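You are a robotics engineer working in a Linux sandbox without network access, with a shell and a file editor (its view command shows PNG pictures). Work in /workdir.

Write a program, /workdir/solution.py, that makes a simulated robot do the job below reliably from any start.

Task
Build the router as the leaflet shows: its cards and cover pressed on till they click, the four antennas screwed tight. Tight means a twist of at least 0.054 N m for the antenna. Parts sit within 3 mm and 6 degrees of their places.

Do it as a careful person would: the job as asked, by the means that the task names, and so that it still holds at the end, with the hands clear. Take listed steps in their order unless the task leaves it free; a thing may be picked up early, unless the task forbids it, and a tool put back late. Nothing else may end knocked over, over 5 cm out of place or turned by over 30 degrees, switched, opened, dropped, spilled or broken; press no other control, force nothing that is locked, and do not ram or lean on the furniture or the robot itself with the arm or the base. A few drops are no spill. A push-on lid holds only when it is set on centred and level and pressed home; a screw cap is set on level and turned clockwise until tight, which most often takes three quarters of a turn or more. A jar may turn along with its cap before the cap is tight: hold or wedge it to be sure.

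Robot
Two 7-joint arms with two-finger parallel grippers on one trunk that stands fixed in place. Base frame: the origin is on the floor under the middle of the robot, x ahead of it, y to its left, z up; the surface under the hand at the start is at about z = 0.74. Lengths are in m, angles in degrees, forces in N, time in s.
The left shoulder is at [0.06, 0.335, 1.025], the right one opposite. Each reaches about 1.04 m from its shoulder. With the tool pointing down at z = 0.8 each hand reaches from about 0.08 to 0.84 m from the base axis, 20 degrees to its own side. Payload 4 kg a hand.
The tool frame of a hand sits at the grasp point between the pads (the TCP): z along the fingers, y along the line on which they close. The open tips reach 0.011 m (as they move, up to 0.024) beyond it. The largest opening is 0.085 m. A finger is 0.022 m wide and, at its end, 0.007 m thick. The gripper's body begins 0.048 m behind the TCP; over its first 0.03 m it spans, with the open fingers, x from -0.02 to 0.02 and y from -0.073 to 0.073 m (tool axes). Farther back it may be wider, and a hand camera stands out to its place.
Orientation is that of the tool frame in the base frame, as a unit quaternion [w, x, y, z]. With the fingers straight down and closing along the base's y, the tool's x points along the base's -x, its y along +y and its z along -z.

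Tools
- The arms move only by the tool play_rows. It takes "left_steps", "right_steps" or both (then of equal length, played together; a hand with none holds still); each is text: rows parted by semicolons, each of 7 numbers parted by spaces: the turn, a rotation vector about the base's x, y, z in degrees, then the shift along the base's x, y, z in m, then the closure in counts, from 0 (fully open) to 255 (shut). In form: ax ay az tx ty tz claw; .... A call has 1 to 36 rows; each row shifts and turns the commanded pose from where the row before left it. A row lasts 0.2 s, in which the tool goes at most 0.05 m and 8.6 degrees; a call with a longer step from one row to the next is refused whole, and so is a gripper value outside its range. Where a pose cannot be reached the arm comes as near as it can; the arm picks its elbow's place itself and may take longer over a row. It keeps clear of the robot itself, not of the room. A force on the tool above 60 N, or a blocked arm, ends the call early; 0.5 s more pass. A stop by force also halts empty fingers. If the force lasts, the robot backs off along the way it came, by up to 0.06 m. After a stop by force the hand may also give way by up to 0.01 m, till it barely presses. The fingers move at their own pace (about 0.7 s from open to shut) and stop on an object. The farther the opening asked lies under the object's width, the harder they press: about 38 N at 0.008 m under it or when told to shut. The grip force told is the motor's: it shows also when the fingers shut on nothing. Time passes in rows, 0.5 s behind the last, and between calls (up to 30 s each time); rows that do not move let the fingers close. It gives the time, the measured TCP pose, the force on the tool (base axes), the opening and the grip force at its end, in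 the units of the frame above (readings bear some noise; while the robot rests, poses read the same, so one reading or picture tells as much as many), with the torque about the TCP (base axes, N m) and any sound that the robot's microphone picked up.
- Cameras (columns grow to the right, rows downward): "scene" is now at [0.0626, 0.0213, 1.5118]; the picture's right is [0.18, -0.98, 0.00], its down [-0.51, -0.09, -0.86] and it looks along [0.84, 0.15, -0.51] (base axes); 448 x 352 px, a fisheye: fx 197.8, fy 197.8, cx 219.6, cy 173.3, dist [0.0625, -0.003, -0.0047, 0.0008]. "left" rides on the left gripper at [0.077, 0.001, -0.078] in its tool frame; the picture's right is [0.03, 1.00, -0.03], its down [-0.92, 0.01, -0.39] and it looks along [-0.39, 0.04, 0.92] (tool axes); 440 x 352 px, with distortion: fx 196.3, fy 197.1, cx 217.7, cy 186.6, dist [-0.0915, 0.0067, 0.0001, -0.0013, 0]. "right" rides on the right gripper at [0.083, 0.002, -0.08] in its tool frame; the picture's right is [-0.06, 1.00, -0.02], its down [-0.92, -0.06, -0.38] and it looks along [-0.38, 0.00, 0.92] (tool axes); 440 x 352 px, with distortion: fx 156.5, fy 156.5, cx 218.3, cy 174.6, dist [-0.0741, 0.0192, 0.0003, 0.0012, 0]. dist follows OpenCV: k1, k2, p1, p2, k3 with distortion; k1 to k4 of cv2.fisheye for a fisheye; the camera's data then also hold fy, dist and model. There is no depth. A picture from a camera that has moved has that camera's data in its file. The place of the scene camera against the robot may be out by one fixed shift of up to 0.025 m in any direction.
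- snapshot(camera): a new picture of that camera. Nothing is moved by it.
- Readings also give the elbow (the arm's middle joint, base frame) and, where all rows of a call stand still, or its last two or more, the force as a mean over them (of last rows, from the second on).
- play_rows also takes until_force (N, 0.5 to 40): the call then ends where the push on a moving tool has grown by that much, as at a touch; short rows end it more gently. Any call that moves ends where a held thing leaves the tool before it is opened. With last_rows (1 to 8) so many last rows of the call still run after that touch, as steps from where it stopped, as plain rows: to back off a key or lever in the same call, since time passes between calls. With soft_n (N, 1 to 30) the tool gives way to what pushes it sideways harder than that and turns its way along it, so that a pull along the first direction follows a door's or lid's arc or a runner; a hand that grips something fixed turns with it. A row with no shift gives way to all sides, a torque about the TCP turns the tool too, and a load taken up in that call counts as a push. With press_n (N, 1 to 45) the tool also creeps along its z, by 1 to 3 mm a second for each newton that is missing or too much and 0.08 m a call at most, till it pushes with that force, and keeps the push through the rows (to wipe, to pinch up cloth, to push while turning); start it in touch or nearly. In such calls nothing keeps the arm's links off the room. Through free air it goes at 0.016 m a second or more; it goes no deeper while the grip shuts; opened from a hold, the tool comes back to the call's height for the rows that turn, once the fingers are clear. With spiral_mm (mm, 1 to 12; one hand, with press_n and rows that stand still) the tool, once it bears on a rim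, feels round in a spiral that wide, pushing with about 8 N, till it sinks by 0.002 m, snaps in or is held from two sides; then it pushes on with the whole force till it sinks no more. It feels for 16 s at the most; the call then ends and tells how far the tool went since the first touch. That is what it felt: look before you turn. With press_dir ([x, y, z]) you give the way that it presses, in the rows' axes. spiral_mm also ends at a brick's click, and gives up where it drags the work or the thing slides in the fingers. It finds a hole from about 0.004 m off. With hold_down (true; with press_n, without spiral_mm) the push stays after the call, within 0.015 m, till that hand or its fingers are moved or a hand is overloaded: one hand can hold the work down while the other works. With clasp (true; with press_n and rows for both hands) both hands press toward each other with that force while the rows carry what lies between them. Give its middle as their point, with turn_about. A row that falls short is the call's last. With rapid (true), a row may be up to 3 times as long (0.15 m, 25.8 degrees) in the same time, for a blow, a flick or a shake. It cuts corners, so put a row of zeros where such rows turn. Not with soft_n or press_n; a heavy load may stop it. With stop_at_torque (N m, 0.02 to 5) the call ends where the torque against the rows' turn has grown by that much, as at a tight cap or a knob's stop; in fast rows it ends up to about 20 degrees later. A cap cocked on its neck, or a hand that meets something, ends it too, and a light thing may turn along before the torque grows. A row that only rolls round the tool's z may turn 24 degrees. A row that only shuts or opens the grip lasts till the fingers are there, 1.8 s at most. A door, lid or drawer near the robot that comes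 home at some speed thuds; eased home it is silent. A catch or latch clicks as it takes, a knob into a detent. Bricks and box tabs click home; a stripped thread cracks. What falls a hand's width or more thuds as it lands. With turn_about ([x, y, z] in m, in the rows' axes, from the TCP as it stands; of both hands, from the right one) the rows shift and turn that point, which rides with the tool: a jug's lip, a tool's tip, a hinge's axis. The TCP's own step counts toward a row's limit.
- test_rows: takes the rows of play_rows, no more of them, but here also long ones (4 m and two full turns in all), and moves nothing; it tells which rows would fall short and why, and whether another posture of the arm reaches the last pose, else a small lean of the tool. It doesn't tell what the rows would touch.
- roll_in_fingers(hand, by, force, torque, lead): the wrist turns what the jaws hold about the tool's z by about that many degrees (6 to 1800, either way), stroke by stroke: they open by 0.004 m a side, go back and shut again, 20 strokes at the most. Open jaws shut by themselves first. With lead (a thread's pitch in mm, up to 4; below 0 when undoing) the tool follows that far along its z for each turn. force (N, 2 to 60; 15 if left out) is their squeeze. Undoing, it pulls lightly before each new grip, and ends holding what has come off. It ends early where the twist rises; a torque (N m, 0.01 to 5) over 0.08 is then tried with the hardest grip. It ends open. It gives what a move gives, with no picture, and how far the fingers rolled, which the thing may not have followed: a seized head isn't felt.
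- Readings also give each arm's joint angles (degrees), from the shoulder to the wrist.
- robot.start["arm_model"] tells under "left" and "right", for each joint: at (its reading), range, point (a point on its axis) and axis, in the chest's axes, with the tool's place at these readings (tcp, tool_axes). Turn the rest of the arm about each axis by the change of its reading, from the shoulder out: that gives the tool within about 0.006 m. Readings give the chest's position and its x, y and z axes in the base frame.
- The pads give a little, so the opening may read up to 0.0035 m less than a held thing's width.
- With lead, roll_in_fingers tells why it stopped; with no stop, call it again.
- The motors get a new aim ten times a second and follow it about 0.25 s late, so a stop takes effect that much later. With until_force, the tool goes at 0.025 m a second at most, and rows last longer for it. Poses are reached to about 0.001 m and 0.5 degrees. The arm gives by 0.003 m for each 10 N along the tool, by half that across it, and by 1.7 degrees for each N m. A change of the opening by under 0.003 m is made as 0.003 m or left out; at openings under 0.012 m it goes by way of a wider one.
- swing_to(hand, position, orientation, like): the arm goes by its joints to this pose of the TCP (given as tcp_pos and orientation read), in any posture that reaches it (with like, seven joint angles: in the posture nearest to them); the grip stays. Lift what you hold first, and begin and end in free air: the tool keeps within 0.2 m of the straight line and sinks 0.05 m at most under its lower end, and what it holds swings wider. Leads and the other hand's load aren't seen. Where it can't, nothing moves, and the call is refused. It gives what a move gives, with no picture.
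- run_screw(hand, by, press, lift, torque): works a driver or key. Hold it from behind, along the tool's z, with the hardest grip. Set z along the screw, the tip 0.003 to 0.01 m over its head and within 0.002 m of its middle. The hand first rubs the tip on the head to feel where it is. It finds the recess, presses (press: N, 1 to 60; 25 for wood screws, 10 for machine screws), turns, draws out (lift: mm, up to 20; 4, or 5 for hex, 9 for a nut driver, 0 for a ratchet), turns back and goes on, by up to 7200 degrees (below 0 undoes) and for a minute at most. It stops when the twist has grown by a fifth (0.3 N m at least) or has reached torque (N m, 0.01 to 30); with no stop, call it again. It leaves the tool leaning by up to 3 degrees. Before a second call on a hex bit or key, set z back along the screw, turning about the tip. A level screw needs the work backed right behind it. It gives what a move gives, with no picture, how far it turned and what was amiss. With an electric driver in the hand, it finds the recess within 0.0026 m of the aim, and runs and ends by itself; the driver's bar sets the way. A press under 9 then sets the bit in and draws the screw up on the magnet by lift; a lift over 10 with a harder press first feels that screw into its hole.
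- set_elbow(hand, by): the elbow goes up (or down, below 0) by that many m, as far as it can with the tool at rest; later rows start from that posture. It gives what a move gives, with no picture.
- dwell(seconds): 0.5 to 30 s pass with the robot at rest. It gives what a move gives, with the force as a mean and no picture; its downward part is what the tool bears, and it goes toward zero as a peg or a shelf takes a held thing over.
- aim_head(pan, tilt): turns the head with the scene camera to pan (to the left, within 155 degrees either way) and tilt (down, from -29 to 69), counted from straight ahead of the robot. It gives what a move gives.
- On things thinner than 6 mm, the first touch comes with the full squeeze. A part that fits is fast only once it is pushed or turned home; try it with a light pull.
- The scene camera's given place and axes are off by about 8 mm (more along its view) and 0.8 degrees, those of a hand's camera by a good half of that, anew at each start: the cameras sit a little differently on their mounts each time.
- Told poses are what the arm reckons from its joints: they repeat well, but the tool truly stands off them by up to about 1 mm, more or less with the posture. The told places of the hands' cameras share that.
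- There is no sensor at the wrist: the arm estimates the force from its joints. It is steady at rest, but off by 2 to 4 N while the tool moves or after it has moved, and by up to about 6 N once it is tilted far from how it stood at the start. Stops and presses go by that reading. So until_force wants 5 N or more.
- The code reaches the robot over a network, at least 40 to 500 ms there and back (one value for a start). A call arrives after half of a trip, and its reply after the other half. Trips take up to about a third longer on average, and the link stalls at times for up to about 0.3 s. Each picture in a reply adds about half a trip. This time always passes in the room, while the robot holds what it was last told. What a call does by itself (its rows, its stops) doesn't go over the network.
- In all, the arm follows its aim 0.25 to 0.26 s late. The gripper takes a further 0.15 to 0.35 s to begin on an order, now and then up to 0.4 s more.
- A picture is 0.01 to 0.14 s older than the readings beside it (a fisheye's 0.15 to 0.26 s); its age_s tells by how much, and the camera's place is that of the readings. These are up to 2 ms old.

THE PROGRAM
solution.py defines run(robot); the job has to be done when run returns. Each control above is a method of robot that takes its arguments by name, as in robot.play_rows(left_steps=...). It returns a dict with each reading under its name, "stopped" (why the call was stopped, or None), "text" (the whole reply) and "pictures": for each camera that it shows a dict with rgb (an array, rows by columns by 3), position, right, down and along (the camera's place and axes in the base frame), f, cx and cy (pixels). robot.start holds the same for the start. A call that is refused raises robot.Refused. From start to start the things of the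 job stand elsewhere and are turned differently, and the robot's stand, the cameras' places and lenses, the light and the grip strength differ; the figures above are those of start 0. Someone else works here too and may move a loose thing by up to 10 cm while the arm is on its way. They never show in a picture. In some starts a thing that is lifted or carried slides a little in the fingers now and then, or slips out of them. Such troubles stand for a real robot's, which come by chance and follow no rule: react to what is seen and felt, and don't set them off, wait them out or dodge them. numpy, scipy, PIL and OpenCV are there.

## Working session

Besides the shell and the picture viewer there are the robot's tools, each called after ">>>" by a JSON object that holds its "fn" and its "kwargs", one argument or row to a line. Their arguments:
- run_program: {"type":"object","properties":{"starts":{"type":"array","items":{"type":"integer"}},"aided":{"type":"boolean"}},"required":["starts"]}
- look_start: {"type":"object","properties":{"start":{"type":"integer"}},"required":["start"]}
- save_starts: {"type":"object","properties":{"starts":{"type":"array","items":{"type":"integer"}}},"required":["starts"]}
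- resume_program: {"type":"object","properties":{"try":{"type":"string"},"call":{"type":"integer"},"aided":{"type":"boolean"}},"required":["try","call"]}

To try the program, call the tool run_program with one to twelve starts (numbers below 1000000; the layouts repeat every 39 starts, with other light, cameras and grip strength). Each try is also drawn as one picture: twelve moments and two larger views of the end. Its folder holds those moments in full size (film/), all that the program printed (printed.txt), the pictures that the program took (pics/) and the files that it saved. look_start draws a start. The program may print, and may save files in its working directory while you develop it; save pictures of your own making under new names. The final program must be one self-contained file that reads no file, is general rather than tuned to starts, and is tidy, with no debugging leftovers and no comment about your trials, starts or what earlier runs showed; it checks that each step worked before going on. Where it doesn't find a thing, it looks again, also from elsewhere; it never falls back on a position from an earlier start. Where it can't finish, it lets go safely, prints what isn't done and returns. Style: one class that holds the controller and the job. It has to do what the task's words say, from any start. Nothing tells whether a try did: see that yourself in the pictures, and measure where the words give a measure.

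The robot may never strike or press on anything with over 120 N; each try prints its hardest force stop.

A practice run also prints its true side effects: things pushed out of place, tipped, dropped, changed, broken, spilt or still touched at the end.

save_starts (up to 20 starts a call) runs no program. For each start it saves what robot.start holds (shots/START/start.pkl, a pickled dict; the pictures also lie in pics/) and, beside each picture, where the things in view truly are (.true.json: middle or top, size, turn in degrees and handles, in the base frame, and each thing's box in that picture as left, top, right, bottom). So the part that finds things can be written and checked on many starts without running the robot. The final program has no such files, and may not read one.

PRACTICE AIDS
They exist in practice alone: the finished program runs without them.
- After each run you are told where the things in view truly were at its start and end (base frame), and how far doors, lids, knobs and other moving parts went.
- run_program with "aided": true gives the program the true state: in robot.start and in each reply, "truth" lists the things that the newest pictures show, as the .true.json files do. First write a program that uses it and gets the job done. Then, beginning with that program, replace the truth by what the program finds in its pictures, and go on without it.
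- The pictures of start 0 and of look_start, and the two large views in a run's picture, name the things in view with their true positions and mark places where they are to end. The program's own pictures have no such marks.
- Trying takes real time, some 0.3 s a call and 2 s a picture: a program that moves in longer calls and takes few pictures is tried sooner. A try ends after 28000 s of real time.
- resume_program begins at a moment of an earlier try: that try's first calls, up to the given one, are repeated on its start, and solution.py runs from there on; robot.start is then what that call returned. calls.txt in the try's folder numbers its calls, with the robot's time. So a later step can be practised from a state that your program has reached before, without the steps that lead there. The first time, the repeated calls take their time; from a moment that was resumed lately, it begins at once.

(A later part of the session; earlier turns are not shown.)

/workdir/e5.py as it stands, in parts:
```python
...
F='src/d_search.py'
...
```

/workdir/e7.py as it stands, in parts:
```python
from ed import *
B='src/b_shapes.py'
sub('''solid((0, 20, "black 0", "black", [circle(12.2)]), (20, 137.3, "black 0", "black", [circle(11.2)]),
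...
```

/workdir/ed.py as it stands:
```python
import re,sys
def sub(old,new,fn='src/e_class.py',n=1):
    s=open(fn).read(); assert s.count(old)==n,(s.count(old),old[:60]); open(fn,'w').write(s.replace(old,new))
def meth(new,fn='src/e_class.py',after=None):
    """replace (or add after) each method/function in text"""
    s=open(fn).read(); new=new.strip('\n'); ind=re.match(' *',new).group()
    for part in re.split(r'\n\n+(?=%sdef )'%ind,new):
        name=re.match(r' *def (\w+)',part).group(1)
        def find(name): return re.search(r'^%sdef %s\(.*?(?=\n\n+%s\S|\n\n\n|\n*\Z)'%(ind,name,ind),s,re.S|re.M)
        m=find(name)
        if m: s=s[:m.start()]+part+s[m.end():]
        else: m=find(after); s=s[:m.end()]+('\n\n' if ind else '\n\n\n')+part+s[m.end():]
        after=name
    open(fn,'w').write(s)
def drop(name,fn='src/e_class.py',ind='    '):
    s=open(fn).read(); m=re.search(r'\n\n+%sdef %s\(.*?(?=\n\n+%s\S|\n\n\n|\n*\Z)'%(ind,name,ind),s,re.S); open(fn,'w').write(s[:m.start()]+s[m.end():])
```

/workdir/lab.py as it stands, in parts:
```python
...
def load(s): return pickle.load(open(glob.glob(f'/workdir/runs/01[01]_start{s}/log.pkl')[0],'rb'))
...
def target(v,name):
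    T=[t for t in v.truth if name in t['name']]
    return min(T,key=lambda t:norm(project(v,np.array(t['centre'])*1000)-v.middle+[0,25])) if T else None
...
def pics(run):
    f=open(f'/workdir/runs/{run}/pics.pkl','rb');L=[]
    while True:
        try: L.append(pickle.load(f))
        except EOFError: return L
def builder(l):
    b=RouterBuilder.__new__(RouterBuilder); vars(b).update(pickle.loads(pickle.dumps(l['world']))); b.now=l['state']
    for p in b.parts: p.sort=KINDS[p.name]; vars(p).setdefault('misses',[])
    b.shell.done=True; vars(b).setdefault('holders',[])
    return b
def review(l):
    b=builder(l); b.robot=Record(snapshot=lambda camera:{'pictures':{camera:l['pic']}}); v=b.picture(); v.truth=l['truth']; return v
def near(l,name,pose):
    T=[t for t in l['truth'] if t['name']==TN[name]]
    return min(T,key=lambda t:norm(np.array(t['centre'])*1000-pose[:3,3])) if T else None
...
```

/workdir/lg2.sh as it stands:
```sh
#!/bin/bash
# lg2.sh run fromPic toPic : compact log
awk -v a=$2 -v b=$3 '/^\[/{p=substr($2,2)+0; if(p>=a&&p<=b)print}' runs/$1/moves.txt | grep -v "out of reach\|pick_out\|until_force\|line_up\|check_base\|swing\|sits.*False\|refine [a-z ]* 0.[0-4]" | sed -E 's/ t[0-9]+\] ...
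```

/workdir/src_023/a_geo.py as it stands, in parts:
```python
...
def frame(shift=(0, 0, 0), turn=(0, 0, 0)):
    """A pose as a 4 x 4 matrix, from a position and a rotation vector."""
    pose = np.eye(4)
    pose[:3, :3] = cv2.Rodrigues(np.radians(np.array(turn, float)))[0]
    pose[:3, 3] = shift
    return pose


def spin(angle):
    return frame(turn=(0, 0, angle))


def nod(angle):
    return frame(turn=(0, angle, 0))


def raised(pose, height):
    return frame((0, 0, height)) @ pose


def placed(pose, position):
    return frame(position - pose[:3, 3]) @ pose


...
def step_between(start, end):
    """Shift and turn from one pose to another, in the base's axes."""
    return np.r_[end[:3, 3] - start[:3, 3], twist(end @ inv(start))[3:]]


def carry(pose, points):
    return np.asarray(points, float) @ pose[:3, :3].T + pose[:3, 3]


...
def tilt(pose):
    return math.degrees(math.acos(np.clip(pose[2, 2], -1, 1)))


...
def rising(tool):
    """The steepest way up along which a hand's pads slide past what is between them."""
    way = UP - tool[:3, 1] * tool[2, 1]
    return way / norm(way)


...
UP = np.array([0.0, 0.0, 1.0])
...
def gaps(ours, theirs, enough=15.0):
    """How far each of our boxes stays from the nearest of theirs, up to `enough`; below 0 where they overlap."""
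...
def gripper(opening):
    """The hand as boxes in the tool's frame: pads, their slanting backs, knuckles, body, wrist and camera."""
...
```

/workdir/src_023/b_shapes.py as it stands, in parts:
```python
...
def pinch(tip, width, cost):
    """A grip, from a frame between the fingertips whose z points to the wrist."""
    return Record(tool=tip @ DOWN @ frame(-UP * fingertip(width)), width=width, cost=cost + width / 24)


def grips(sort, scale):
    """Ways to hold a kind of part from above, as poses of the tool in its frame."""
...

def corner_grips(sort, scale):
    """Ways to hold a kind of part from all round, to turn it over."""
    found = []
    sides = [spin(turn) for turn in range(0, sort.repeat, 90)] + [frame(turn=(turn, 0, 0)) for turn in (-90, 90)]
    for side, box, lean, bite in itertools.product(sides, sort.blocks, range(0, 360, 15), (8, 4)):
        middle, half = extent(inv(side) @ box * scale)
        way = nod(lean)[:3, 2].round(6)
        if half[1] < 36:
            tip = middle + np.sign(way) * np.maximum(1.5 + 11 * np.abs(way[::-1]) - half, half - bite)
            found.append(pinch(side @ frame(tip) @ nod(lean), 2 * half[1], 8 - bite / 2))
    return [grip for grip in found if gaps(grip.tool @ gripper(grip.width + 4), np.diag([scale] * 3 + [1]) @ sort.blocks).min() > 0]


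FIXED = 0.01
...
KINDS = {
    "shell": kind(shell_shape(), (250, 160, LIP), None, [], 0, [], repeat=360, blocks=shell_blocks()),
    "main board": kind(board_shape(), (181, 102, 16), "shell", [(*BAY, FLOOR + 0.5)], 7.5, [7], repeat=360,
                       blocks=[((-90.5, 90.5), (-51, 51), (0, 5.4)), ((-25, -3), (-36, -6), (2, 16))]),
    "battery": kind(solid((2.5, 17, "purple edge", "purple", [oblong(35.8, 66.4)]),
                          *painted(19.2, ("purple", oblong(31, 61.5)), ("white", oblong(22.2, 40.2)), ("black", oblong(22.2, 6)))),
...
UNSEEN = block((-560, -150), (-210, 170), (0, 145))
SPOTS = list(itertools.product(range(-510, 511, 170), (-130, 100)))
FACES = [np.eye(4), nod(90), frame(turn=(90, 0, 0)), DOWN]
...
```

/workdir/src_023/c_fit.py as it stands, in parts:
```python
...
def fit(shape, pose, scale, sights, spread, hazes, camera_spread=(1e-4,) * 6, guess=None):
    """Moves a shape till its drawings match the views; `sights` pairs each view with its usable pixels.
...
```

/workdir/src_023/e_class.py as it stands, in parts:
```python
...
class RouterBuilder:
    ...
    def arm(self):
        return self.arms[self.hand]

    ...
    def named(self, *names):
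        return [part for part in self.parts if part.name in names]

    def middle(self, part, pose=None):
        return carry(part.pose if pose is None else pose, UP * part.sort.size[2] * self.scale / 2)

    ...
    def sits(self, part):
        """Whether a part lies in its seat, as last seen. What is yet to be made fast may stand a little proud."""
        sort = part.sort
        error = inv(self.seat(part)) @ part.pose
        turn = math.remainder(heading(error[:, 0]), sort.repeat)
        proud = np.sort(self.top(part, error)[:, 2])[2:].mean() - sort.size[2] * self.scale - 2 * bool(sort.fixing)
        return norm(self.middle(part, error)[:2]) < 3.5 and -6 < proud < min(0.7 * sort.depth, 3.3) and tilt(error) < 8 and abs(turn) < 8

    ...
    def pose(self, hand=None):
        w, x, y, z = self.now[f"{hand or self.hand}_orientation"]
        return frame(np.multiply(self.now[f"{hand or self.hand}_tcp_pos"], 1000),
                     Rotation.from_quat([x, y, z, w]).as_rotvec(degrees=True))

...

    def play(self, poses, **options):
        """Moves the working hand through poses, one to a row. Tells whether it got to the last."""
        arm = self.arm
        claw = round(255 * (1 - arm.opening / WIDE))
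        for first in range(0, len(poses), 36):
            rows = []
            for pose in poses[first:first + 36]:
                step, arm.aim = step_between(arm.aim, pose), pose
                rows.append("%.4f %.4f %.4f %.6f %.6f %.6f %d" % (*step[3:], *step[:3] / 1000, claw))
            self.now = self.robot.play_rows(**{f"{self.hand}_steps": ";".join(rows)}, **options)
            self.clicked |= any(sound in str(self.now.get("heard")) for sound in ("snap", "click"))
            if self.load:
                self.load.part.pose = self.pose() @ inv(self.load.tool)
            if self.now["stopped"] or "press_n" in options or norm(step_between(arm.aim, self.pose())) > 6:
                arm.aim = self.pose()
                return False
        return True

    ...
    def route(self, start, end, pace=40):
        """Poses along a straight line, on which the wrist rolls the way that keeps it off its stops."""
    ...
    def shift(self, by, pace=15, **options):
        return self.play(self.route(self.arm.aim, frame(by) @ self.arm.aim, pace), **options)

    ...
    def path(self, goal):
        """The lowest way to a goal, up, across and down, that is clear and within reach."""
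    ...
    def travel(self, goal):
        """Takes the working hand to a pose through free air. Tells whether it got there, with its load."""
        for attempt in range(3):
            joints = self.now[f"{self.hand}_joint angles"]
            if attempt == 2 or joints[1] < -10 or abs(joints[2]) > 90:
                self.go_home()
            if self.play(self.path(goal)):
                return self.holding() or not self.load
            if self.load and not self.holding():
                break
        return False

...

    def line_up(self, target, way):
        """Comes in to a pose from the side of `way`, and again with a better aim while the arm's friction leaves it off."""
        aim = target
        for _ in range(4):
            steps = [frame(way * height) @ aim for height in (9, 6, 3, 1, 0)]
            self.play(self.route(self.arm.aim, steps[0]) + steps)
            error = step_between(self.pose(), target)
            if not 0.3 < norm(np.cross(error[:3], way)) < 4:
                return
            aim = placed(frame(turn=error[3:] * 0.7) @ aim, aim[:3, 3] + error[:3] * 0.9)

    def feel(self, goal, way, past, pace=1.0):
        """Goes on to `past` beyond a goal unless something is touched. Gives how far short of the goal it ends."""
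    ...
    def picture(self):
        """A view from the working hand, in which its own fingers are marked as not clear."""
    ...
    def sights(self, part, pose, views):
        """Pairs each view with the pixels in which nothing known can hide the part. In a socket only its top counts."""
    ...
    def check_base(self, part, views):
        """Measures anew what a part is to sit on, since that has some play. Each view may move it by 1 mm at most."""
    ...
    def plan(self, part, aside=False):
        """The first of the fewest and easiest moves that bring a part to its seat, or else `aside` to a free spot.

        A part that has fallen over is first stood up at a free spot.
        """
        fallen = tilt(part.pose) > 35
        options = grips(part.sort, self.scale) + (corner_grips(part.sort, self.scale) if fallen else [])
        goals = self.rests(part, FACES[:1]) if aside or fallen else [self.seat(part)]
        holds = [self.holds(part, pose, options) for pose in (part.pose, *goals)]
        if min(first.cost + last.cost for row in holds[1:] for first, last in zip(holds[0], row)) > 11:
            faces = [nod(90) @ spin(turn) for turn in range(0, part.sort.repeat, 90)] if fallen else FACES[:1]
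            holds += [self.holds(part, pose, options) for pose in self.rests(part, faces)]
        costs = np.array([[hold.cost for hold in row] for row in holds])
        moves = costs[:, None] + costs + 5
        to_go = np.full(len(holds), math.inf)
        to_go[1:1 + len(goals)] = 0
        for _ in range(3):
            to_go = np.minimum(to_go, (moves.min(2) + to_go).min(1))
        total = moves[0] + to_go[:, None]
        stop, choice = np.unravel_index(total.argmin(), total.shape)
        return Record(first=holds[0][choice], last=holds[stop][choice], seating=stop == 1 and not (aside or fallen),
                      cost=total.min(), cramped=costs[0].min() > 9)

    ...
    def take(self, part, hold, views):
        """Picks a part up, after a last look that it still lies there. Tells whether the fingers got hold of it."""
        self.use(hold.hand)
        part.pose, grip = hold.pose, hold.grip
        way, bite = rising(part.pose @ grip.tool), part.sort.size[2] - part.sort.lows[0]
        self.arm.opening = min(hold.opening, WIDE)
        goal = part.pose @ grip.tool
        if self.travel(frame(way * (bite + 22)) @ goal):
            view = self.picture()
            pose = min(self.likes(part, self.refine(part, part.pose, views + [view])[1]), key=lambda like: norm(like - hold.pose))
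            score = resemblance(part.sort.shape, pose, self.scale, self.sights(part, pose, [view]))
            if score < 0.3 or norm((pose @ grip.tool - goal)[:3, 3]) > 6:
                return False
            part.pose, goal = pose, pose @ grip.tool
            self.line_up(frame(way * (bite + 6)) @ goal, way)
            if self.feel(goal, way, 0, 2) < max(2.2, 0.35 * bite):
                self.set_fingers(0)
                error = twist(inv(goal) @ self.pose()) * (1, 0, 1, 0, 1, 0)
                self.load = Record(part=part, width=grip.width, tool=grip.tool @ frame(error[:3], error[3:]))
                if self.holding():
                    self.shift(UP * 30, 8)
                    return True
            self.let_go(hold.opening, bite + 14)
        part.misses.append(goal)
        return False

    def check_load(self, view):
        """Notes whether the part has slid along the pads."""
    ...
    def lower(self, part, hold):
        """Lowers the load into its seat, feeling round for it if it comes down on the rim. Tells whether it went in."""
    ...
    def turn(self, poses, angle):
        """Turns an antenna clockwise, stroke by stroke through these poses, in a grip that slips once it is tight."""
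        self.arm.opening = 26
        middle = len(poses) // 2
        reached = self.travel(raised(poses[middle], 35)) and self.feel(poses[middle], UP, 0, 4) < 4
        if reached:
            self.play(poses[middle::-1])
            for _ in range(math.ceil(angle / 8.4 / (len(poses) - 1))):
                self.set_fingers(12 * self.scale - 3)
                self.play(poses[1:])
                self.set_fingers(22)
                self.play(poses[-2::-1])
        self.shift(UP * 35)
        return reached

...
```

```bash
cd /workdir && cat > t42.py <<'E'
# loads: true offsets in the tool's frame at check_load
from lab import *
from multiprocessing import Pool
def one(run):
    L=pics(run); out=[]; off=[]
    for l in L:
        b=builder(l); off.append(norm(step_between(b.arm.aim,b.pose())))
        if b.load:
            p=b.load.part; t=near(l,p.name,frame(b.middle(p)))
            if t:
                e=b.pose()[:3,:3].T@(np.array(t['centre'])*1000-b.middle(p)); out.append((run,int(l['tag']),p.name,e,t.get('tilt',0),tilt(p.pose),l))
    return out,off
runs=[os.path.basename(r) for r in sorted(glob.glob('runs/01[89]_*')+glob.glob('runs/023_*')) if os.path.exists(r+'/pics.pkl')]
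R=Pool(8).map(one,runs); off=np.concatenate([r[1] for r in R]); print('aim offset',np.percentile(off,[25,50,75,90,97,99]))
A=sum((r[0] for r in R),[]); pickle.dump(A,open('loads.pkl','wb')); print(len(A),np.std([a[3] for a in A if norm(a[3])<4],axis=0))
for a in A:
    if abs(a[3][0])>2 or abs(a[3][2])>2.8 or a[4]>1.5: print(*a[:5],'%.1f'%a[5])
E
python t42.py; nproc
```

```text
aim offset [0.86 1.25 1.84 2.75 3.99 4.81]
412 [0.81 0.58 0.89]
018_start14 46 main board [-0.65  0.62  3.83] 3 0.2
018_start15 156 light guide [ 0.36  0.55 -1.59] 4 0.1
018_start16 79 small heat sink [ 3.95  0.66 -0.89] 0 0.1
018_start16 95 light guide [-0.83  0.92 -1.71] 2 0.2
018_start16 116 fan [-0.33  0.8  -0.11] 5 0.3
018_start16 117 fan [-0.08  0.41 -0.21] 5 0.2
018_start16 118 fan [-0.6   0.89  0.39] 5 0.3
018_start17 87 copper heat sink [-0.41 -0.59  1.1 ] 2 0.5
018_start18 88 copper heat sink [0.19 0.45 3.29] 4 0.4
018_start18 89 copper heat sink [-0.13  0.54  3.53] 3 0.2
018_start18 90 copper heat sink [ 1.16 -0.03  3.88] 4 0.7
018_start8 95 copper heat sink [ 3.39 -0.25 -1.46] 1 0.2
018_start8 96 copper heat sink [ 4.2  -0.18 -0.91] 1 0.5
019_start13 347 antenna [-0.09 -1.97 -3.85] 3 0.2
019_start19 62 red card [-2.05 -0.04  0.64] 1 0.3
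019_start19 172 light guide [ 0.05  0.28 -1.89] 2 0.3
019_start19 454 antenna [-2.18 -0.33 -1.07] 2 0.2
019_start2 46 blue card [0.58 0.38 0.6 ] 2 0.4
019_start2 491 antenna [ 2.84  1.05 -2.36] 1 0.5
019_start2 543 antenna [ 0.56 -0.07 -2.8 ] 2 0.7
019_start4 57 red card [-1.8   0.15  0.32] 3 0.3
019_start4 126 light guide [ 0.33 -0.68 -0.67] 2 0.1
019_start54 221 small heat sink [ 3.36 -0.69  0.24] 0 0.4
019_start54 226 small heat sink [2.66 0.07 0.63] 0 0.0
019_start6 130 light guide [-0.27  0.42 -0.98] 3 0.2
023_start40 90 light guide [ 0.6  -0.23 -1.05] 2 0.4
023_start40 159 antenna [-2.1   0.66 -2.32] 3 1.4
023_start41 42 blue card [-0.57  0.33 -0.44] 2 0.2
023_start41 58 yellow card [-1.59  0.63 -0.37] 6 0.3
023_start42 62 yellow card [ 0.1   1.27 -0.12] 2 0.3
023_start42 111 light guide [-0.45 -0.11 -1.43] 2 0.4
023_start42 161 cover [-3.56 -0.14  3.54] 1 0.3
023_start42 162 cover [-3.32 -0.46  3.55] 1 0.4
023_start42 163 cover [-2.67 -0.55  2.24] 0 0.3
023_start52 95 light guide [ 0.16 -0.4  -0.89] 4 0.4
023_start53 90 light guide [ 0.44  1.63 -1.84] 2 0.3
023_start55 94 copper heat sink [ 0.17 -0.36  1.86] 2 0.2
023_start55 104 copper heat sink [ 0.48 -0.54  1.77] 4 0.4
023_start55 105 copper heat sink [-1.74 -0.29  1.17] 3 0.3
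023_start58 90 light guide [-0.62  0.6  -0.62] 2 0.0
023_start78 128 cover [-0.97 -0.2   3.14] 0 0.1
023_start78 130 cover [0.01 0.07 1.74] 2 0.4
2
```

```bash
cd /workdir && cat > t43.py <<'E'
from lab import *
from multiprocessing import Pool
A=pickle.load(open('loads.pkl','rb'))
def one(k):
    run,n,name,e,tt,_,l=A[k]; b=builder(l); p=b.load.part; v=review(l); S=b.sights(p,p.pose,[v]); T=b.pose(); out=[]
    ax=np.abs(b.load.tool[:3,1])
    for sp in ((2,2),(2,2,1),(*(2*np.sqrt(1.001-ax[:2]**2)+0.3),1,*(ax*2+FIXED)),(*(2*np.sqrt(1.001-ax[:2]**2)+0.3),0.4,*(ax*2+FIXED))):
        q=fit(p.sort.shape,p.pose,b.scale,S,sp,(1.1,0.5)).pose
        out.append([*(T[:3,:3].T@(b.middle(p,q)-b.middle(p)))[[0,2]],(T[:3,:3].T@(q-p.pose)[:3,3])[0],tilt(q)])
    return np.array(out)
R=Pool(2).map(one,range(len(A))); pickle.dump(R,open('loads2.pkl','wb'))
for name in KINDS:
    I=[i for i,a in enumerate(A) if a[2]==name]
    if I:
        E=np.array([R[i][:,0]-A[i][3][0] for i in I]); print('%-16s'%name,len(I),'none %.2f'%np.sqrt(np.mean([A[i][3][0]**2 for i in I])),'rms',np.sqrt((E**2).mean(0)),'mean',E.mean(0),'max',np.abs(E).max(0))
for a,r in zip(A,R):
    if abs(a[3][0])>2 or np.abs(r[:,2]).max()>2.3: print(a[0][:3]+a[0][9:],a[1],a[2][:6],a[3][[0,2]].round(1),a[4],'|',' | '.join(' '.join('%.1f'%x for x in q) for q in r))
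E
python t43.py
```

```text
main board       28 none 0.89 rms [1.19 1.15 1.14 1.13] mean [-0.61 -0.78 -0.77 -0.73] max [2.4  2.43 2.46 2.45]
battery          24 none 0.68 rms [1.07 0.91 0.98 1.  ] mean [-0.66 -0.66 -0.68 -0.71] max [2.53 2.11 1.99 2.08]
blue card        27 none 0.84 rms [1.03 0.83 0.93 0.77] mean [-0.72 -0.12  0.43 -0.07] max [2.58 1.91 1.89 1.89]
red card         29 none 1.00 rms [1.2  1.09 1.16 1.06] mean [-0.45 -0.3   0.41  0.02] max [3.46 3.47 3.02 3.17]
yellow card      25 none 0.97 rms [1.1  1.17 1.13 0.93] mean [-0.76 -0.33  0.29 -0.37] max [2.45 2.3  2.55 1.85]
copper heat sink 37 none 1.07 rms [1.3  1.6  0.97 1.13] mean [ 0.06 -0.13  0.17 -0.09] max [3.53 5.69 2.38 3.4 ]
fan              30 none 0.64 rms [0.84 1.4  0.57 0.8 ] mean [-0.23 -1.26 -0.17 -0.07] max [1.86 2.53 1.16 1.65]
light guide      24 none 0.59 rms [1.25 1.42 1.04 1.01] mean [-0.99 -1.29 -0.39 -0.52] max [2.48 2.5  2.51 2.41]
small heat sink  52 none 1.02 rms [1.67 1.54 1.8  1.89] mean [-1.07 -0.67 -1.01 -1.24] max [4.03 4.23 6.05 5.19]
cover            32 none 1.20 rms [1.4  0.96 0.95 0.98] mean [-0.22 -0.56 -0.52 -0.44] max [3.09 2.27 2.28 2.29]
antenna          104 none 0.84 rms [1.21 1.46 1.35 1.23] mean [-0.85 -1.1  -1.01 -0.87] max [3.62 3.54 3.22 3.21]
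01816 78 small  [-0.3 -1.3] 0 | -4.1 -0.0 -4.1 0.4 | -1.7 -1.0 -1.7 0.4 | -2.2 -0.6 -2.4 1.2 | -5.5 -0.0 -5.0 4.3
01816 79 small  [ 4.  -0.9] 0 | 4.2 0.0 4.2 0.1 | 4.6 -0.5 4.6 0.1 | 1.9 0.1 1.8 1.3 | 2.0 0.0 1.9 1.0
01818 88 copper [0.2 3.3] 4 | -0.1 -0.0 -0.1 0.4 | -5.5 6.6 -5.5 0.4 | 0.4 0.6 1.3 6.5 | 0.7 0.3 1.6 6.6
01818 90 copper [1.2 3.9] 4 | 1.6 0.3 1.6 0.7 | -3.7 6.6 -3.7 0.7 | 0.9 1.5 2.6 11.7 | 1.5 0.6 3.3 12.2
0188 78 small  [-0.1 -1.5] 0 | 0.1 0.0 0.1 0.5 | -3.4 -1.3 -3.4 0.5 | -6.1 -1.0 -6.6 4.1 | -3.9 -0.8 -3.8 0.9
0188 95 copper [ 3.4 -1.5] 1 | 0.5 0.1 0.5 0.2 | 1.2 -0.8 1.2 0.2 | 1.5 -1.0 1.5 0.6 | 0.6 -0.3 0.6 0.3
0188 96 copper [ 4.2 -0.9] 1 | 0.7 0.1 0.7 0.5 | 1.0 -0.4 1.0 0.5 | 1.8 -1.1 2.0 1.2 | 0.8 -0.1 0.8 0.4
01913 347 antenn [-0.1 -3.8] 3 | 0.6 0.6 0.6 0.2 | 0.6 0.6 0.6 0.2 | 2.2 1.8 3.9 2.1 | 2.1 2.0 3.7 2.0
01919 62 red ca [-2.1  0.6] 1 | -0.7 0.0 -0.7 0.3 | -1.8 1.2 -1.8 0.3 | -1.0 0.4 -0.9 1.1 | -0.8 0.1 -0.8 1.3
01919 453 antenn [-1.2 -0.5] 0 | -2.0 -0.0 -2.0 0.6 | -2.6 1.2 -2.6 0.6 | -2.1 0.5 -2.4 0.4 | -1.8 0.1 -2.3 0.2
01919 454 antenn [-2.2 -1.1] 2 | -1.9 -0.0 -1.9 0.2 | -2.6 0.6 -2.6 0.2 | -2.3 0.1 -2.8 0.6 | -2.2 0.0 -2.8 0.6
0192 491 antenn [ 2.8 -2.4] 1 | -0.8 -0.3 -0.8 0.5 | 0.2 -1.3 0.2 0.5 | -0.4 -0.1 0.3 0.2 | -0.4 -0.1 0.3 0.2
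01954 220 small  [-0.1  0.2] 0 | -3.6 0.0 -3.6 0.1 | -4.4 0.9 -4.4 0.1 | -2.8 -0.4 -2.5 2.3 | -3.2 -0.1 -2.9 2.1
01954 221 small  [3.4 0.2] 0 | -0.7 0.0 -0.7 0.4 | 0.7 -1.5 0.7 0.4 | -0.8 -0.3 -1.1 2.4 | -1.1 -0.0 -1.4 2.6
01954 226 small  [2.7 0.6] 0 | 0.3 -0.0 0.3 0.0 | 0.2 0.1 0.2 0.0 | 0.5 -0.1 0.7 0.9 | 0.4 -0.1 0.6 0.9
0196 225 antenn [-1.4 -1.3] 1 | -1.5 0.0 -1.5 0.3 | -2.5 1.1 -2.5 0.3 | -2.0 0.4 -2.3 0.5 | -1.8 0.0 -2.3 0.6
02340 128 antenn [-0.4 -0.5] 0 | -1.5 -0.3 -1.5 0.3 | -2.5 1.4 -2.5 0.3 | -1.7 0.2 -2.1 0.5 | -1.4 -0.2 -1.9 0.5
02340 142 antenn [-1.  -1.1] 0 | -1.7 -0.3 -1.7 0.2 | -2.6 1.1 -2.6 0.2 | -1.9 0.1 -2.2 0.2 | -1.7 -0.2 -2.1 0.3
02340 159 antenn [-2.1 -2.3] 3 | -3.2 -0.0 -3.2 1.4 | -5.6 2.3 -5.6 1.4 | -4.3 0.2 -6.0 2.7 | -4.2 0.0 -5.8 2.7
02342 161 cover [-3.6  3.5] 1 | -0.5 -0.3 -0.5 0.3 | -4.0 4.9 -4.0 0.3 | -3.5 4.2 -3.8 1.0 | -2.8 3.1 -3.1 1.1
02342 162 cover [-3.3  3.6] 1 | -0.3 -0.2 -0.3 0.4 | -3.9 5.2 -3.9 0.4 | -3.3 4.3 -3.6 1.5 | -2.6 3.0 -2.7 0.8
02342 163 cover [-2.7  2.2] 0 | -0.3 -0.2 -0.3 0.3 | -2.5 3.5 -2.5 0.3 | -2.3 3.1 -2.4 0.2 | -1.8 2.3 -1.9 0.3
02345 139 antenn [-0.1 -0.4] 0 | -1.2 -0.2 -1.2 0.3 | -2.5 1.5 -2.5 0.3 | -1.6 0.1 -2.2 0.5 | -1.4 -0.2 -2.2 0.5
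02347 176 antenn [ 0.  -0.9] 0 | -1.0 -0.2 -1.0 0.3 | -3.1 2.4 -3.1 0.3 | -1.3 -0.1 -2.3 0.7 | -1.2 -0.2 -2.2 0.7
02355 81 small  [ 0.3 -0.9] 0 | -2.2 0.0 -2.2 0.1 | -2.2 -0.2 -2.2 0.1 | -2.3 -0.1 -2.3 0.4 | -2.3 -0.0 -2.3 0.5
02355 94 copper [0.2 1.9] 2 | 3.6 0.0 3.6 0.2 | 3.0 0.8 3.0 0.2 | 1.6 1.0 2.0 2.9 | 2.2 0.2 2.6 3.2
02355 104 copper [0.5 1.8] 4 | 2.2 0.0 2.2 0.4 | 1.4 1.3 1.4 0.4 | 1.5 0.8 1.8 2.4 | 2.0 0.2 2.3 2.4
02355 180 antenn [-0. -2.] 1 | -2.6 -0.0 -2.6 0.1 | -1.6 -1.1 -1.6 0.1 | -2.4 -0.0 -1.8 0.5 | -2.4 -0.0 -1.8 0.4
02378 85 small  [ 0.4 -0.4] 0 | -2.8 -0.5 -2.8 0.2 | -2.3 -1.1 -2.3 0.2 | -2.9 -0.7 -3.2 1.7 | -3.1 -0.6 -3.4 2.2
```

```bash
cd /workdir && cat > t44.py <<'E'
# outcomes of lower(): direct, spiral ok, failed
import sys,re,collections
C=collections.defaultdict(lambda:[0,0,0]); F=[]
for r in sys.argv[1:]:
    name=None; sp=None
    for l in open(r+'/moves.txt'):
        m=re.search(r'=== install ([a-z ]+) wall',l)
        if m: name=m[1]
        if 'spiral_mm' in l: m=re.search(r"touch': (\[.*?\])",l); sp=m[1] if m else '?'
        if ' feel ' in l: fl=re.sub(' +',' ',l.split('feel')[1])[:20]
        m=re.search(r'p(\d+) t\d+\] lower (True|False)',l)
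        if m:
            k=2 if m[2]=='False' else 1 if sp else 0; C[name][k]+=1
            if sp and (k==2 or name=='antenna'): F.append('%s p%s %s %s %s %s'%(r[5:8]+r[14:],m[1],name[:5],fl,sp,m[2]))
            sp=None
print(dict(C)); print('\n'.join(F))
E
python t44.py runs/018_* runs/023_*
```

```text
{'main board': [9, 12, 2], 'blue card': [19, 0, 0], 'red card': [18, 1, 1], 'yellow card': [18, 1, 0], 'small heat sink': [33, 5, 3], 'copper heat sink': [18, 5, 8], 'light guide': [17, 2, 0], 'battery': [19, 0, 1], 'fan': [17, 2, 3], 'cover': [17, 1, 6], 'antenna': [34, 43, 5]}
01814 p47 main   [ 0.86 -0.17 8.3 0. [-0.0054, -0.0013, -0.003] False
01814 p150 anten  [ 0.1 -0.43 4.74 -0 [0.0016, 0.0004, -0.0044] True
01814 p164 anten  [ 0.63 -0.39 4.51 - [-0.0007, -0.0004, -0.0002] True
01814 p178 anten  [ 0.35 0.46 4.48 -0 [0.0001, -0.0005, -0.0046] True
01814 p192 anten  [-0.11 0.42 4.64 0. [-0.0019, -0.0012, -0.005] True
01815 p249 anten  [ 0.27 -0.07 5.11 - [0.0018, 0.0009, -0.0048] True
01815 p263 anten  [ 0.52 -0.37 5.39 - [0.0003, 0.0015, -0.0048] True
01815 p277 anten  [-0.11 0.52 4.86 -0 [0.0022, 0.0003, -0.0041] True
01816 p54 red c  [ 0.41 0.93 2.69 0. [-0.001, -0.004, 0.0003] False
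01816 p79 small  [-0.31 0.51 3.03 0. [0.0018, -0.0035, 0.0] False
01816 p117 fan  [-0.43 0.19 2.96 -0 [-0.0026, 0.0022, -0.0001] False
01816 p118 fan  [ 0.18 0.31 3.05 -0 [-0.0003, -0.0016, 0.0002] False
01816 p119 fan  [-0.32 -0.47 2.86 0 [0.0019, 0.002, -0.0002] False
01816 p138 anten  [ 0.39 -0.18 5.02 0 [-0.0016, 0.0007, -0.0042] True
01816 p152 anten  [-0.06 -0.52 4.3 -0 [-0.0029, 0.0007, -0.0036] True
01816 p166 anten  [ 0.33 -0.49 4.96 - [-0.001, 0.0008, -0.0041] True
01817 p88 coppe  [ 0.13 0.8 2.46 0.5 [-0.0002, 0.0015, -0.0001] False
01817 p89 coppe  [-0.07 0.17 4.76 -0 [0.0027, 0.0035, -0.0022] False
01817 p90 coppe  [-0.07 0.38 2.46 0. [-0.0029, -0.0016, -0.0002] False
01817 p133 anten  [ 0.14 0.6 4.83 -0. [-0.0004, -0.0005, -0.0041] True
01817 p161 anten  [ 0.14 0.24 4.05 0. [0.0012, -0.0004, -0.004] True
01817 p175 anten  [ 0.09 -0.03 5.17 0 [-0.0013, -0.0001, -0.0045] True
01818 p80 small  [ 0.21 0.6 1.91 -0. [-0.0035, -0.0017, 0.0002] False
01818 p89 coppe  [ 0.09 0.41 4.9 -0. [-0.0004, 0.0012, 0.0] False
01818 p90 coppe  [ 0.75 -0.23 5.69 0 [0.0014, -0.002, -0.0011] False
01818 p91 coppe  [ 0.42 0.04 5.99 -0 [0.0012, -0.0022, -0.0016] False
01818 p166 anten  [-0.77 0.27 5.1 0.2 [-0.0016, -0.0006, -0.0056] True
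01818 p180 anten  [-0.46 0.06 4.74 -0 [-0.0024, -0.0002, -0.0055] True
0183 p130 anten  [ 0.58 0.48 4.43 0. [-0.0011, -0.0008, -0.0002] True
0183 p148 anten  [-0.12 -0.29 4.5 0. [-0.0005, 0.0008, -0.0044] True
0183 p162 anten  [ 0.02 0.12 4.66 0. [-0.0035, 0.0, -0.0051] True
0183 p176 anten  [ 0.14 0.18 5.02 -0 [-0.0025, -0.0009, -0.0053] True
0188 p96 coppe  [ 0.43 0.35 2.5 -0. [-0.0003, -0.0039, 0.0] False
0188 p163 anten  [ 0.4 0.3 4.75 0.16 [-0.0025, -0.0003, -0.0057] True
0188 p193 anten  [ 0.04 -0.3 3.94 -0 [-0.0014, -0.0006, -0.0045] True
02340 p143 anten  [ 0.07 -0.57 5.07 - [0.0004, 0.0006, -0.0045] True
02340 p159 anten  [ 4.06 0.02 5.17 -0 [-0.0023, -0.0009, -0.0004] False
02340 p176 anten  [ 0.42 0.32 4.97 -0 [-0.0014, -0.0007, -0.0044] True
02340 p190 anten  [ 0.03 0.05 5.06 0. [0.0006, -0.0009, -0.0045] True
02341 p188 anten  [ 0.18 -0.29 5. 0.0 [-0.0025, -0.0007, -0.0047] True
02341 p204 anten  [-0.09 0.41 5. -0.1 [0.0002, -0.0004, -0.0045] True
02341 p218 anten  [-0.12 -0.06 4.99 0 [0.0019, -0.0012, -0.0044] True
02342 p162 cover  [ 0.07 -0. 7.21 0.0 [0.0002, -0.0007, -0.0008] False
02342 p163 cover  [-0.32 0.24 6.61 -0 [0.0007, -0.0001, -0.0006] False
02342 p164 cover  [0.01 0.52 5.91 0.3 [-0.0009, 0.0005, -0.0003] False
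02342 p186 anten  [ 0.52 0.05 4.22 -0 [-0.0013, 0.0003, -0.0047] True
02343 p170 anten  [-0.35 -0.08 4.5 -0 [-0.0018, -0.0012, -0.0047] True
02345 p168 anten  [-0.17 0.04 4.43 0. [-0.0001, -0.0004, -0.0002] True
02347 p149 anten  [ 0.08 -0.22 4.25 0 [-0.0028, -0.0006, -0.0055] True
02347 p163 anten  [-0.46 -0.69 4.44 0 [-0.0027, -0.0011, -0.0057] True
02347 p177 anten  [ 0.43 0.43 4.74 0. [-0.0024, -0.0019, -0.005] True
02352 p145 anten  [-0.46 0.21 4.89 -0 [0.0002, -0.0003, 0.0] True
02352 p159 anten  [ 0.29 -0.12 5.31 - [-0.0022, -0.0002, -0.0057] True
02355 p105 coppe  [ 0.43 0.04 4.93 -0 [0.0029, -0.0012, -0.0021] False
02355 p179 anten  [ 3.85 0.34 4.47 0. [-0.0029, -0.0007, -0.0006] False
02355 p180 anten  [-0.05 0.3 4.17 0.0 [-0.0027, -0.0014, -0.0006] False
02355 p181 anten  [ 0.54 -0.16 3.47 - [-0.0049, 0.0006, -0.0044] True
02357 p126 anten  [ 0.22 0.01 5.2 -0. [-0.0016, 0.0019, -0.0053] True
02357 p168 anten  [ 0.5 0.39 5.21 -0. [-0.0023, -0.0012, -0.0055] True
02358 p159 anten  [ 0.5 -0.07 4.88 0. [-0.0009, 0.0001, -0.0046] True
02358 p173 anten  [ 0.56 -0.29 4.95 0 [-0.0005, 0.0002, -0.0048] True
02378 p129 cover  [-0.44 -0.65 5.51 0 [-0.0002, 0.0001, -0.0006] False
02378 p130 cover  [ 0.02 -0.38 4.81 0 [0.0003, 0.0006, -0.0008] False
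02378 p139 anten  [ 0.58 -0.69 4.74 - [-0.0017, 0.001, -0.0049] True
02378 p153 anten  [ 0.16 -0.03 4.63 0 [0.0015, -0.0022, -0.0042] True
02378 p181 anten  [-0.4 0.01 4.62 0.1 [0.0007, -0.0019, -0.0045] True
```

```bash
cd /workdir && python - <<'E'
from ed import *
drop('check_load')
sub('''        view = self.picture()
        self.check_load(view)
        self.check_base(part, [view])
''','''        self.check_base(part, [self.picture()])
''')
sub('def play(self, poses, **options):','def play(self, poses, slack=6, **options):')
sub('Tells whether it got to the last."""','Tells whether it got to the last, but for `slack`."""')
sub('self.pose())) > 6:\n                arm.aim','self.pose())) > slack:\n                arm.aim')
sub('if self.play(self.path(goal)):','if self.play(self.path(goal), slack=6 if attempt else 2.2):')
meth('''
    def line_up(self, target, way):
        """Comes in to a pose from the side of `way`, and again with a better aim while the arm's friction leaves it off."""
        steps = [frame(way * height) @ target for height in (9, 6, 3, 1, 0)]
        for _ in range(4):
            self.play(self.route(self.arm.aim, steps[0]) + steps)
            error = step_between(target, self.pose())
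            aside = error[:3] - way * (way @ error[:3])
            if self.now["stopped"] or norm(aside) < 0.3:
                return
            self.arm.aim = placed(frame(turn=error[3:] * 0.7) @ target, target[:3, 3] + aside * 0.9)
''')
sub('''        return norm(self.middle(part, error)[:2]) < 3.5 and -6 < proud < min(0.7 * sort.depth, 3.3) and tilt(error) < 8 and abs(turn) < 8''',
'''        limit = min(0.7 * sort.depth, 3.3) + 0.3 * max(part.tries - 1, 0)
        return norm(self.middle(part, error)[:2]) < 3.5 and -6 < proud < limit and tilt(error) < 8 and abs(turn) < 8''')
E
bash lg2.sh 022_start51 147 185 170 | head -70
```

```text
[657 p147 refine 0.83 4 [738. 292. 751.] err [-0.1 0. 0. ] tilt 0.0/0
[662 p147 feel [-0.02 -0.2 -0.1 -0.12 0.13 -0.01]
[664 p147 take True 11.6 [ 9. 49. 14. 55. -11. 66. 3.]
[668 p147 DROP 4 12
[668 p147 lower False
[674 p150 refine 0.69 3 [840. 151. 749.] err [-0.9 -0.5 -0.5] tilt 90.0/90
[680 p153 refine 0.69 3 [841. 151. 749.] err [-0.5 -0.2 -0.5] tilt 90.0/90
[680 p153 plan left cost 16.6 w 12 open 29 lean 21 -> left cost 4.4 w 12 open 29 lean 15 cramped False
[682 p154 refine 0.67 4 [841. 151. 749.] err [-0.6 -0.4 -0.5] tilt 90.0/90
[688 p154 feel [ 0.89 -0.41 4.26 0.18 -0.37 -0.15]
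[691 p154 take False 28.7 [ 6. 68. -6. 37. -9. 58. 90.]
[697 p157 refine 0.57 3 [852. 150. 749.] err [-0.1 0.1 -0.5] tilt 90.0/90
[697 p157 plan left cost 22.4 w 12 open 16 lean 30 -> left cost 3.5 w 12 open 28 lean 0 cramped False
[699 p158 refine 0.57 4 [852. 150. 749.] err [-0.2 0.2 -0.5] tilt 90.0/90
[709 p158 feel [11.51 -7.03 10.71 -2.55 0.81 -1.24]
[712 p158 take False 15.8 [25. 65. 4. 48. 5. 39. 67.]
[718 p161 plan left cost 22.5 w 12 open 17 lean 30 -> left cost 3.6 w 12 open 29 lean 0 cramped False
[723 p162 feel [ 0.74 -0.15 -0.3 0.01 -0.25 0.15]
[726 p162 take False 16.8 [23. 61. 7. 59. 6. 32. 67.]
[732 p165 plan left cost 22.3 w 12 open 22 lean 21 -> left cost 4.4 w 12 open 29 lean 15 cramped False
[738 p166 feel [ 0.28 -0.12 3.36 0.15 0.17 0.35]
[741 p166 take False 22.1 [ 7. 70. -2. 32. -12. 62. 90.]
[768 p178 plan right cost 21.5 w 12 open 16 lean 7 -> right cost 2.7 w 12 open 28 lean 30 cramped True
[770 p179 take False 16.5 [ 21. 56. -7. 42. 10. 77. -60.]
[776 p182 refine 0.52 3 [ 404. -201. 748.] err [-242.1 -117.8 -85.8] tilt 88.0/0
[782 p185 refine 0.50 3 [398. -67. 749.] err [-319. -47.7 -86.5] tilt 90.0/0
```

```bash
cd /workdir && cat t34.py | head -20; grep -n "sits antenna" runs/022_start39/moves.txt | head -3 | cut -c1-100; grep -n "sits antenna" runs/022_start44/moves.txt | tail -10 | cut -c1-100
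```

```text
# t34.py run:pic[:name] ... whole pictures with the believed boxes
from lab import *
ims=[];tags=[];C={}
for a in sys.argv[1:]:
    r,ps,*nm=a.split(':'); L=C[r]=C.get(r) or pics(r)
    for n in map(int,ps.split(',')):
        b=builder(L[n]); v=review(L[n]); im=np.clip(v.rgb/np.percentile(v.rgb,98)*240,0,255).astype(np.uint8).copy()
        for p in b.parts:
            if p.pose is not None and nm and nm[0] in p.name:
                cv2.polylines(im,[cv2.convexHull(project(v,carry(p.pose@b.zoom@p.sort.box,CUBE*1.2)).astype(np.int32))],True,(255,0,255),1)
        ims.append(im); tags.append(r[-7:]+' %d'%n)
sheet(ims,3,(500,400),'v/a.png',tags)
176:[122 p48 t280] sits antenna False [-270.07  -12.33  -19.32] 0.0 3.1
208:[145 p55 t320] sits antenna False [-196.12   67.62  -20.75] 90.0 -4.2
233:[151 p58 t328] sits antenna False [-196.29   67.71  -20.75] 90.0 -4.0
577:[604 p146 t1477] sits antenna False [-286.69  -23.1   -19.17] 0.0 -5.9
766:[659 p165 t1620] sits antenna False [ -54.26 -315.81  -20.83] 90.0 -5.3
812:[681 p172 t1676] sits antenna False [-154.66 -316.15  -20.76] 90.0 -5.1
836:[689 p176 t1700] sits antenna False [ -27.41 -316.38  -20.85] 90.0 -5.4
884:[712 p183 t1760] sits antenna False [-113.52 -316.08  -20.79] 90.0 -5.3
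934:[726 p190 t1804] sits antenna False [ -67.55 -316.41  -20.82] 90.0 -5.6
961:[734 p194 t1831] sits antenna False [  85.48 -316.2   -20.94] 90.0 -5.6
991:[745 p198 t1866] sits antenna False [ 112.66 -318.17  -20.96] 90.0 -5.4
1042:[759 p205 t1916] sits antenna False [ 185.26 -318.08  -21.02] 90.0 -5.2
1069:[767 p209 t1944] sits antenna False [  58.14 -317.33  -20.92] 90.0 -5.1
```

```bash
cd /workdir && python t34.py 022_start51:150,152,154:antenna 022_start39:55,56:antenna 022_start44:163:antenna
```

```text
(no output)
```

View /workdir/v/a.png

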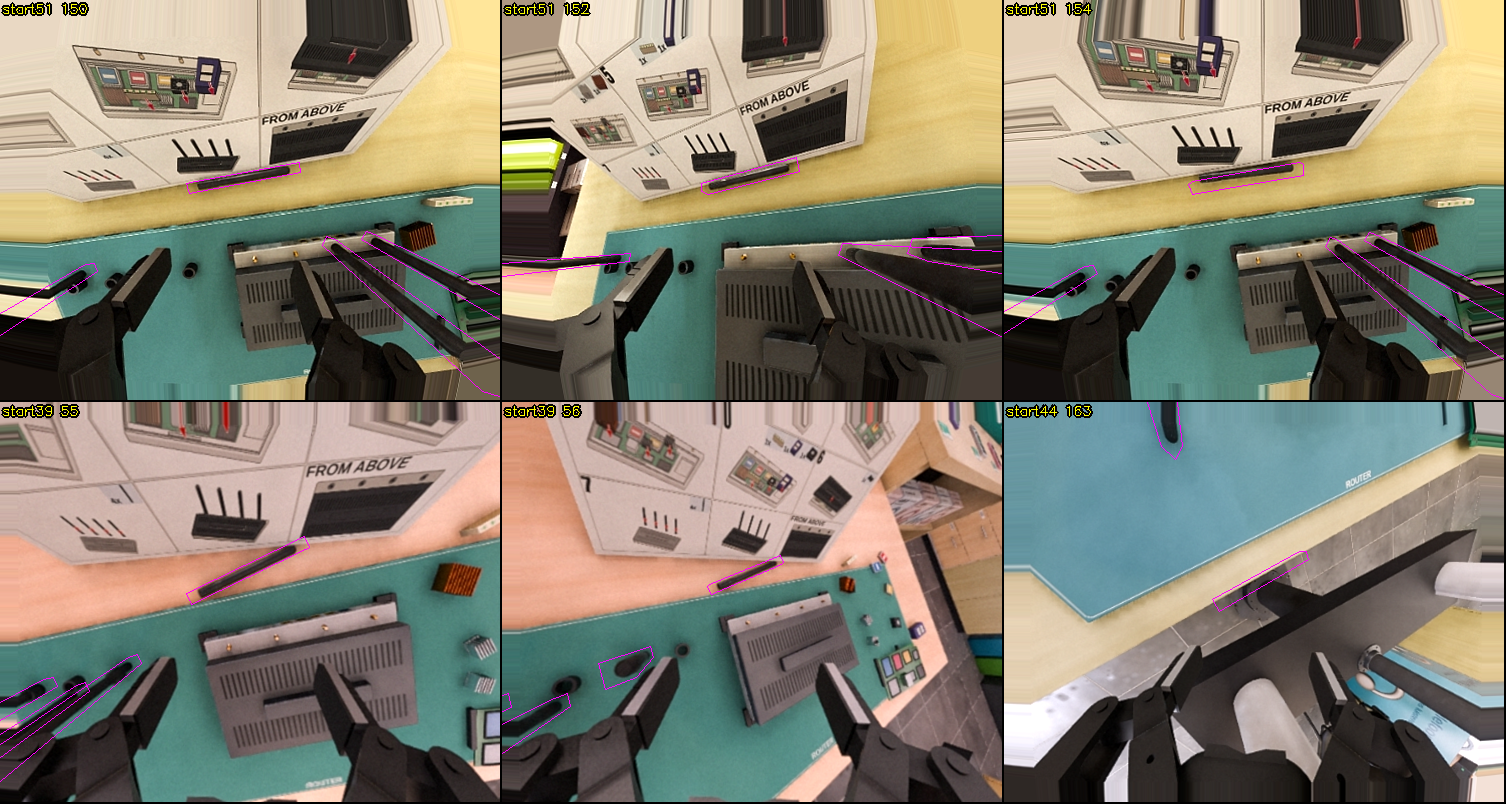

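```bash
cd /workdir && python - <<'E'
from ed import *
meth('''
def rod_grips(sort, scale):
    """Ways to hold an antenna from the side, with a corner of the pads a little past its axis."""
    leans = [sign * lean for sign in (-1, 1) for lean in range(30, 151, 15)]
    return [pinch(spin(roll) @ frame((11 * abs(nod(lean)[2, 2]) - past, 0, share * sort.size[2] * scale)) @ nod(lean), 12 * scale, 8 - past)
            for lean, share, (past, roll) in itertools.product(leans, (0.18, 0.5, 0.8), ((4, 0), (2.5, 7.5)))]
''',fn='src/b_shapes.py',after='corner_grips')
sub('''        fallen = tilt(part.pose) > 35
        options = grips(part.sort, self.scale) + (corner_grips(part.sort, self.scale) if fallen else [])
''','''        fallen, options = tilt(part.pose) > 35, grips(part.sort, self.scale)
        if fallen:
            options += (rod_grips if part.name == "antenna" else corner_grips)(part.sort, self.scale)
''')
meth('''
    def straddle(self, part, goal):
        """Lowers the open fingers round a part. Gives how far short of the goal they end.

        Round a lying antenna they go down till they bear; if one is stopped early, they roll the antenna clear.
        """
        way, rolls = rising(goal), part.name == "antenna" and 60 < tilt(part.pose) < 120
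        if self.feel(goal, way, 3 * rolls, 2) > 4 and rolls:
            across = np.cross(UP, np.cross(goal[:3, 1], UP)) * 14
            boxes, obstacles = raised(goal, 3) @ gripper(self.arm.opening), self.obstacles(part)
            aside = max((across, -across), key=lambda by: gaps(frame(by) @ boxes, obstacles, 0.0).sum() - by[0] / 100)
            self.shift(aside, 2, press_n=7, press_dir=[0, 0, -1])
        return (self.pose() - goal)[:3, 3] @ way
''',after='let_go')
sub('if self.feel(goal, way, 0, 2) < max(2.2, 0.35 * bite):','if self.straddle(part, goal) < max(2.2, 0.35 * bite):')
sub('''        reached = self.travel(raised(poses[middle], 35)) and self.feel(poses[middle], UP, 0, 4) < 4
''','''        if not self.travel(raised(poses[middle], 40)):
            return False
        self.line_up(raised(poses[middle], 30), UP)
        reached = self.feel(poses[middle], UP, 0, 4) < 4
''')
sub('SPOTS = list(itertools.product(range(-510, 511, 170), (-130, 100)))','SPOTS = [*itertools.product(range(-510, 511, 170), (-130, 100)), (-400, 310), (400, 310)]',fn='src/b_shapes.py')
E
cat t40.py | head -30; cat > t45.py <<'E'
# plans for antennas lying behind the mat
from lab import *
for run,n in (('022_start39',58),('022_start51',153),('022_start51',157),('022_start44',48),('022_start44',69),('022_start56',94),('023_start52',175),('023_start40',166)):
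    L=pics(run); b=builder(L[n]); p=[p for p in b.named('antenna') if p.seat and not p.done][0]; p.misses=[]; t=time.time(); r=b.plan(p)
    def sh(h): T=h.pose@h.grip.tool; return '%s c%.1f open %.0f lean %.0f side %.0f tilt %.0f'%(h.hand,h.cost,h.opening,180-tilt(T),math.degrees(math.asin(T[2,1])),tilt(h.pose))
    print(run,n,carry(inv(b.mat),b.middle(p)).round(),'%.0fs'%(time.time()-t),*( (sh(r.first),'->',sh(r.last),'%.0f'%r.cost,inv(r.first.grip.tool@frame(UP*24))[:3,3].round()) if r.cost<1e9 else ['noplan']))
E
python t45.py
```

```text
# plans for fallen parts at their start places
from tplan import *
from t35 import plans
def job(s):
    b=world(s)
    if b is None: return ''
    rng=np.random.default_rng(s); out='%d %s'%(s,b.mat[:2,3].round()); t0=time.time()
    b.holders=[p.pose@HOLDER for p in b.named('antenna') if p.pose is not None]
    for n in INSIDE+['cover','antenna']:
        for seat in KINDS[n].seats[:1 if n=='antenna' else 2]:
            c=[p for p in b.named(n) if not p.done and p.pose is not None]
            if not c: continue
            p=min(c,key=lambda p:norm((p.pose-b.mat)[:2,3]));p.seat=seat
            if n in NAMES:
                for k in range(50):
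                    q=b.resting(p,p.pose@spin(rng.uniform(0,360))@frame((30*(n=='antenna'),0,0))@(DOWN if 'card' in n else FACES[1 if n=='antenna' else 2]))
                    if gaps(raised(q,2)@b.zoom@p.sort.blocks,b.obstacles(p)).min()>0: break
                p.pose=q; out+=' | '+n[:3]+plans(b,p)
            p.pose=b.seat(p);p.done=True
    return re.sub(r'/\d+','',out)+' %.0fs'%(time.time()-t0)
NAMES=('antenna','light guide')+tuple(sys.argv[1:])
with Pool(2) as pool: print('\n'.join(pool.map(job,range(13))))
022_start39 58 [-46. 145.  -1.] 1s left c12.8 open 18 lean 31 side -7 tilt 90 -> left c6.2 open 27 lean 31 side 7 tilt 90 50 [-58.   0. -30.]
022_start51 153 [-87. 181.  -1.] 1s left c14.6 open 21 lean 30 side 30 tilt 90 -> left c2.8 open 28 lean 0 side -0 tilt 90 49 [24.  0.  4.]
022_start51 157 [-87. 188.  -1.] 1s left c16.3 open 21 lean 30 side 30 tilt 90 -> left c2.9 open 28 lean 0 side -0 tilt 90 51 [107.   0.   4.]
022_start44 48 [ -9. 171.  -1.] 1s left c10.5 open 28 lean 15 side -15 tilt 90 -> left c2.5 open 28 lean 0 side 0 tilt 90 45 [105.   0.   4.]
022_start44 69 [-185.   20.    5.] 1s left c3.4 open 28 lean 8 side -8 tilt 90 -> left c3.8 open 28 lean 8 side 8 tilt 90 39 [-24.   0.  -2.]
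022_start56 94 [-139.   39.   33.] 1s left c10.4 open 28 lean 35 side 14 tilt 107 -> left c17.6 open 28 lean 75 side -0 tilt 0 33 [-67.   0.  17.]
023_start52 175 [-226.   88.    6.] 2s left c2.7 open 28 lean 1 side -0 tilt 91 -> left c23.9 open 28 lean 90 side 0 tilt 0 32 [-70.   0.  -4.]
023_start40 166 [-41. 152.  -1.] 2s left c10.9 open 19 lean 15 side 15 tilt 90 -> left c2.8 open 28 lean 0 side 0 tilt 90 45 [70.  0.  4.]
```

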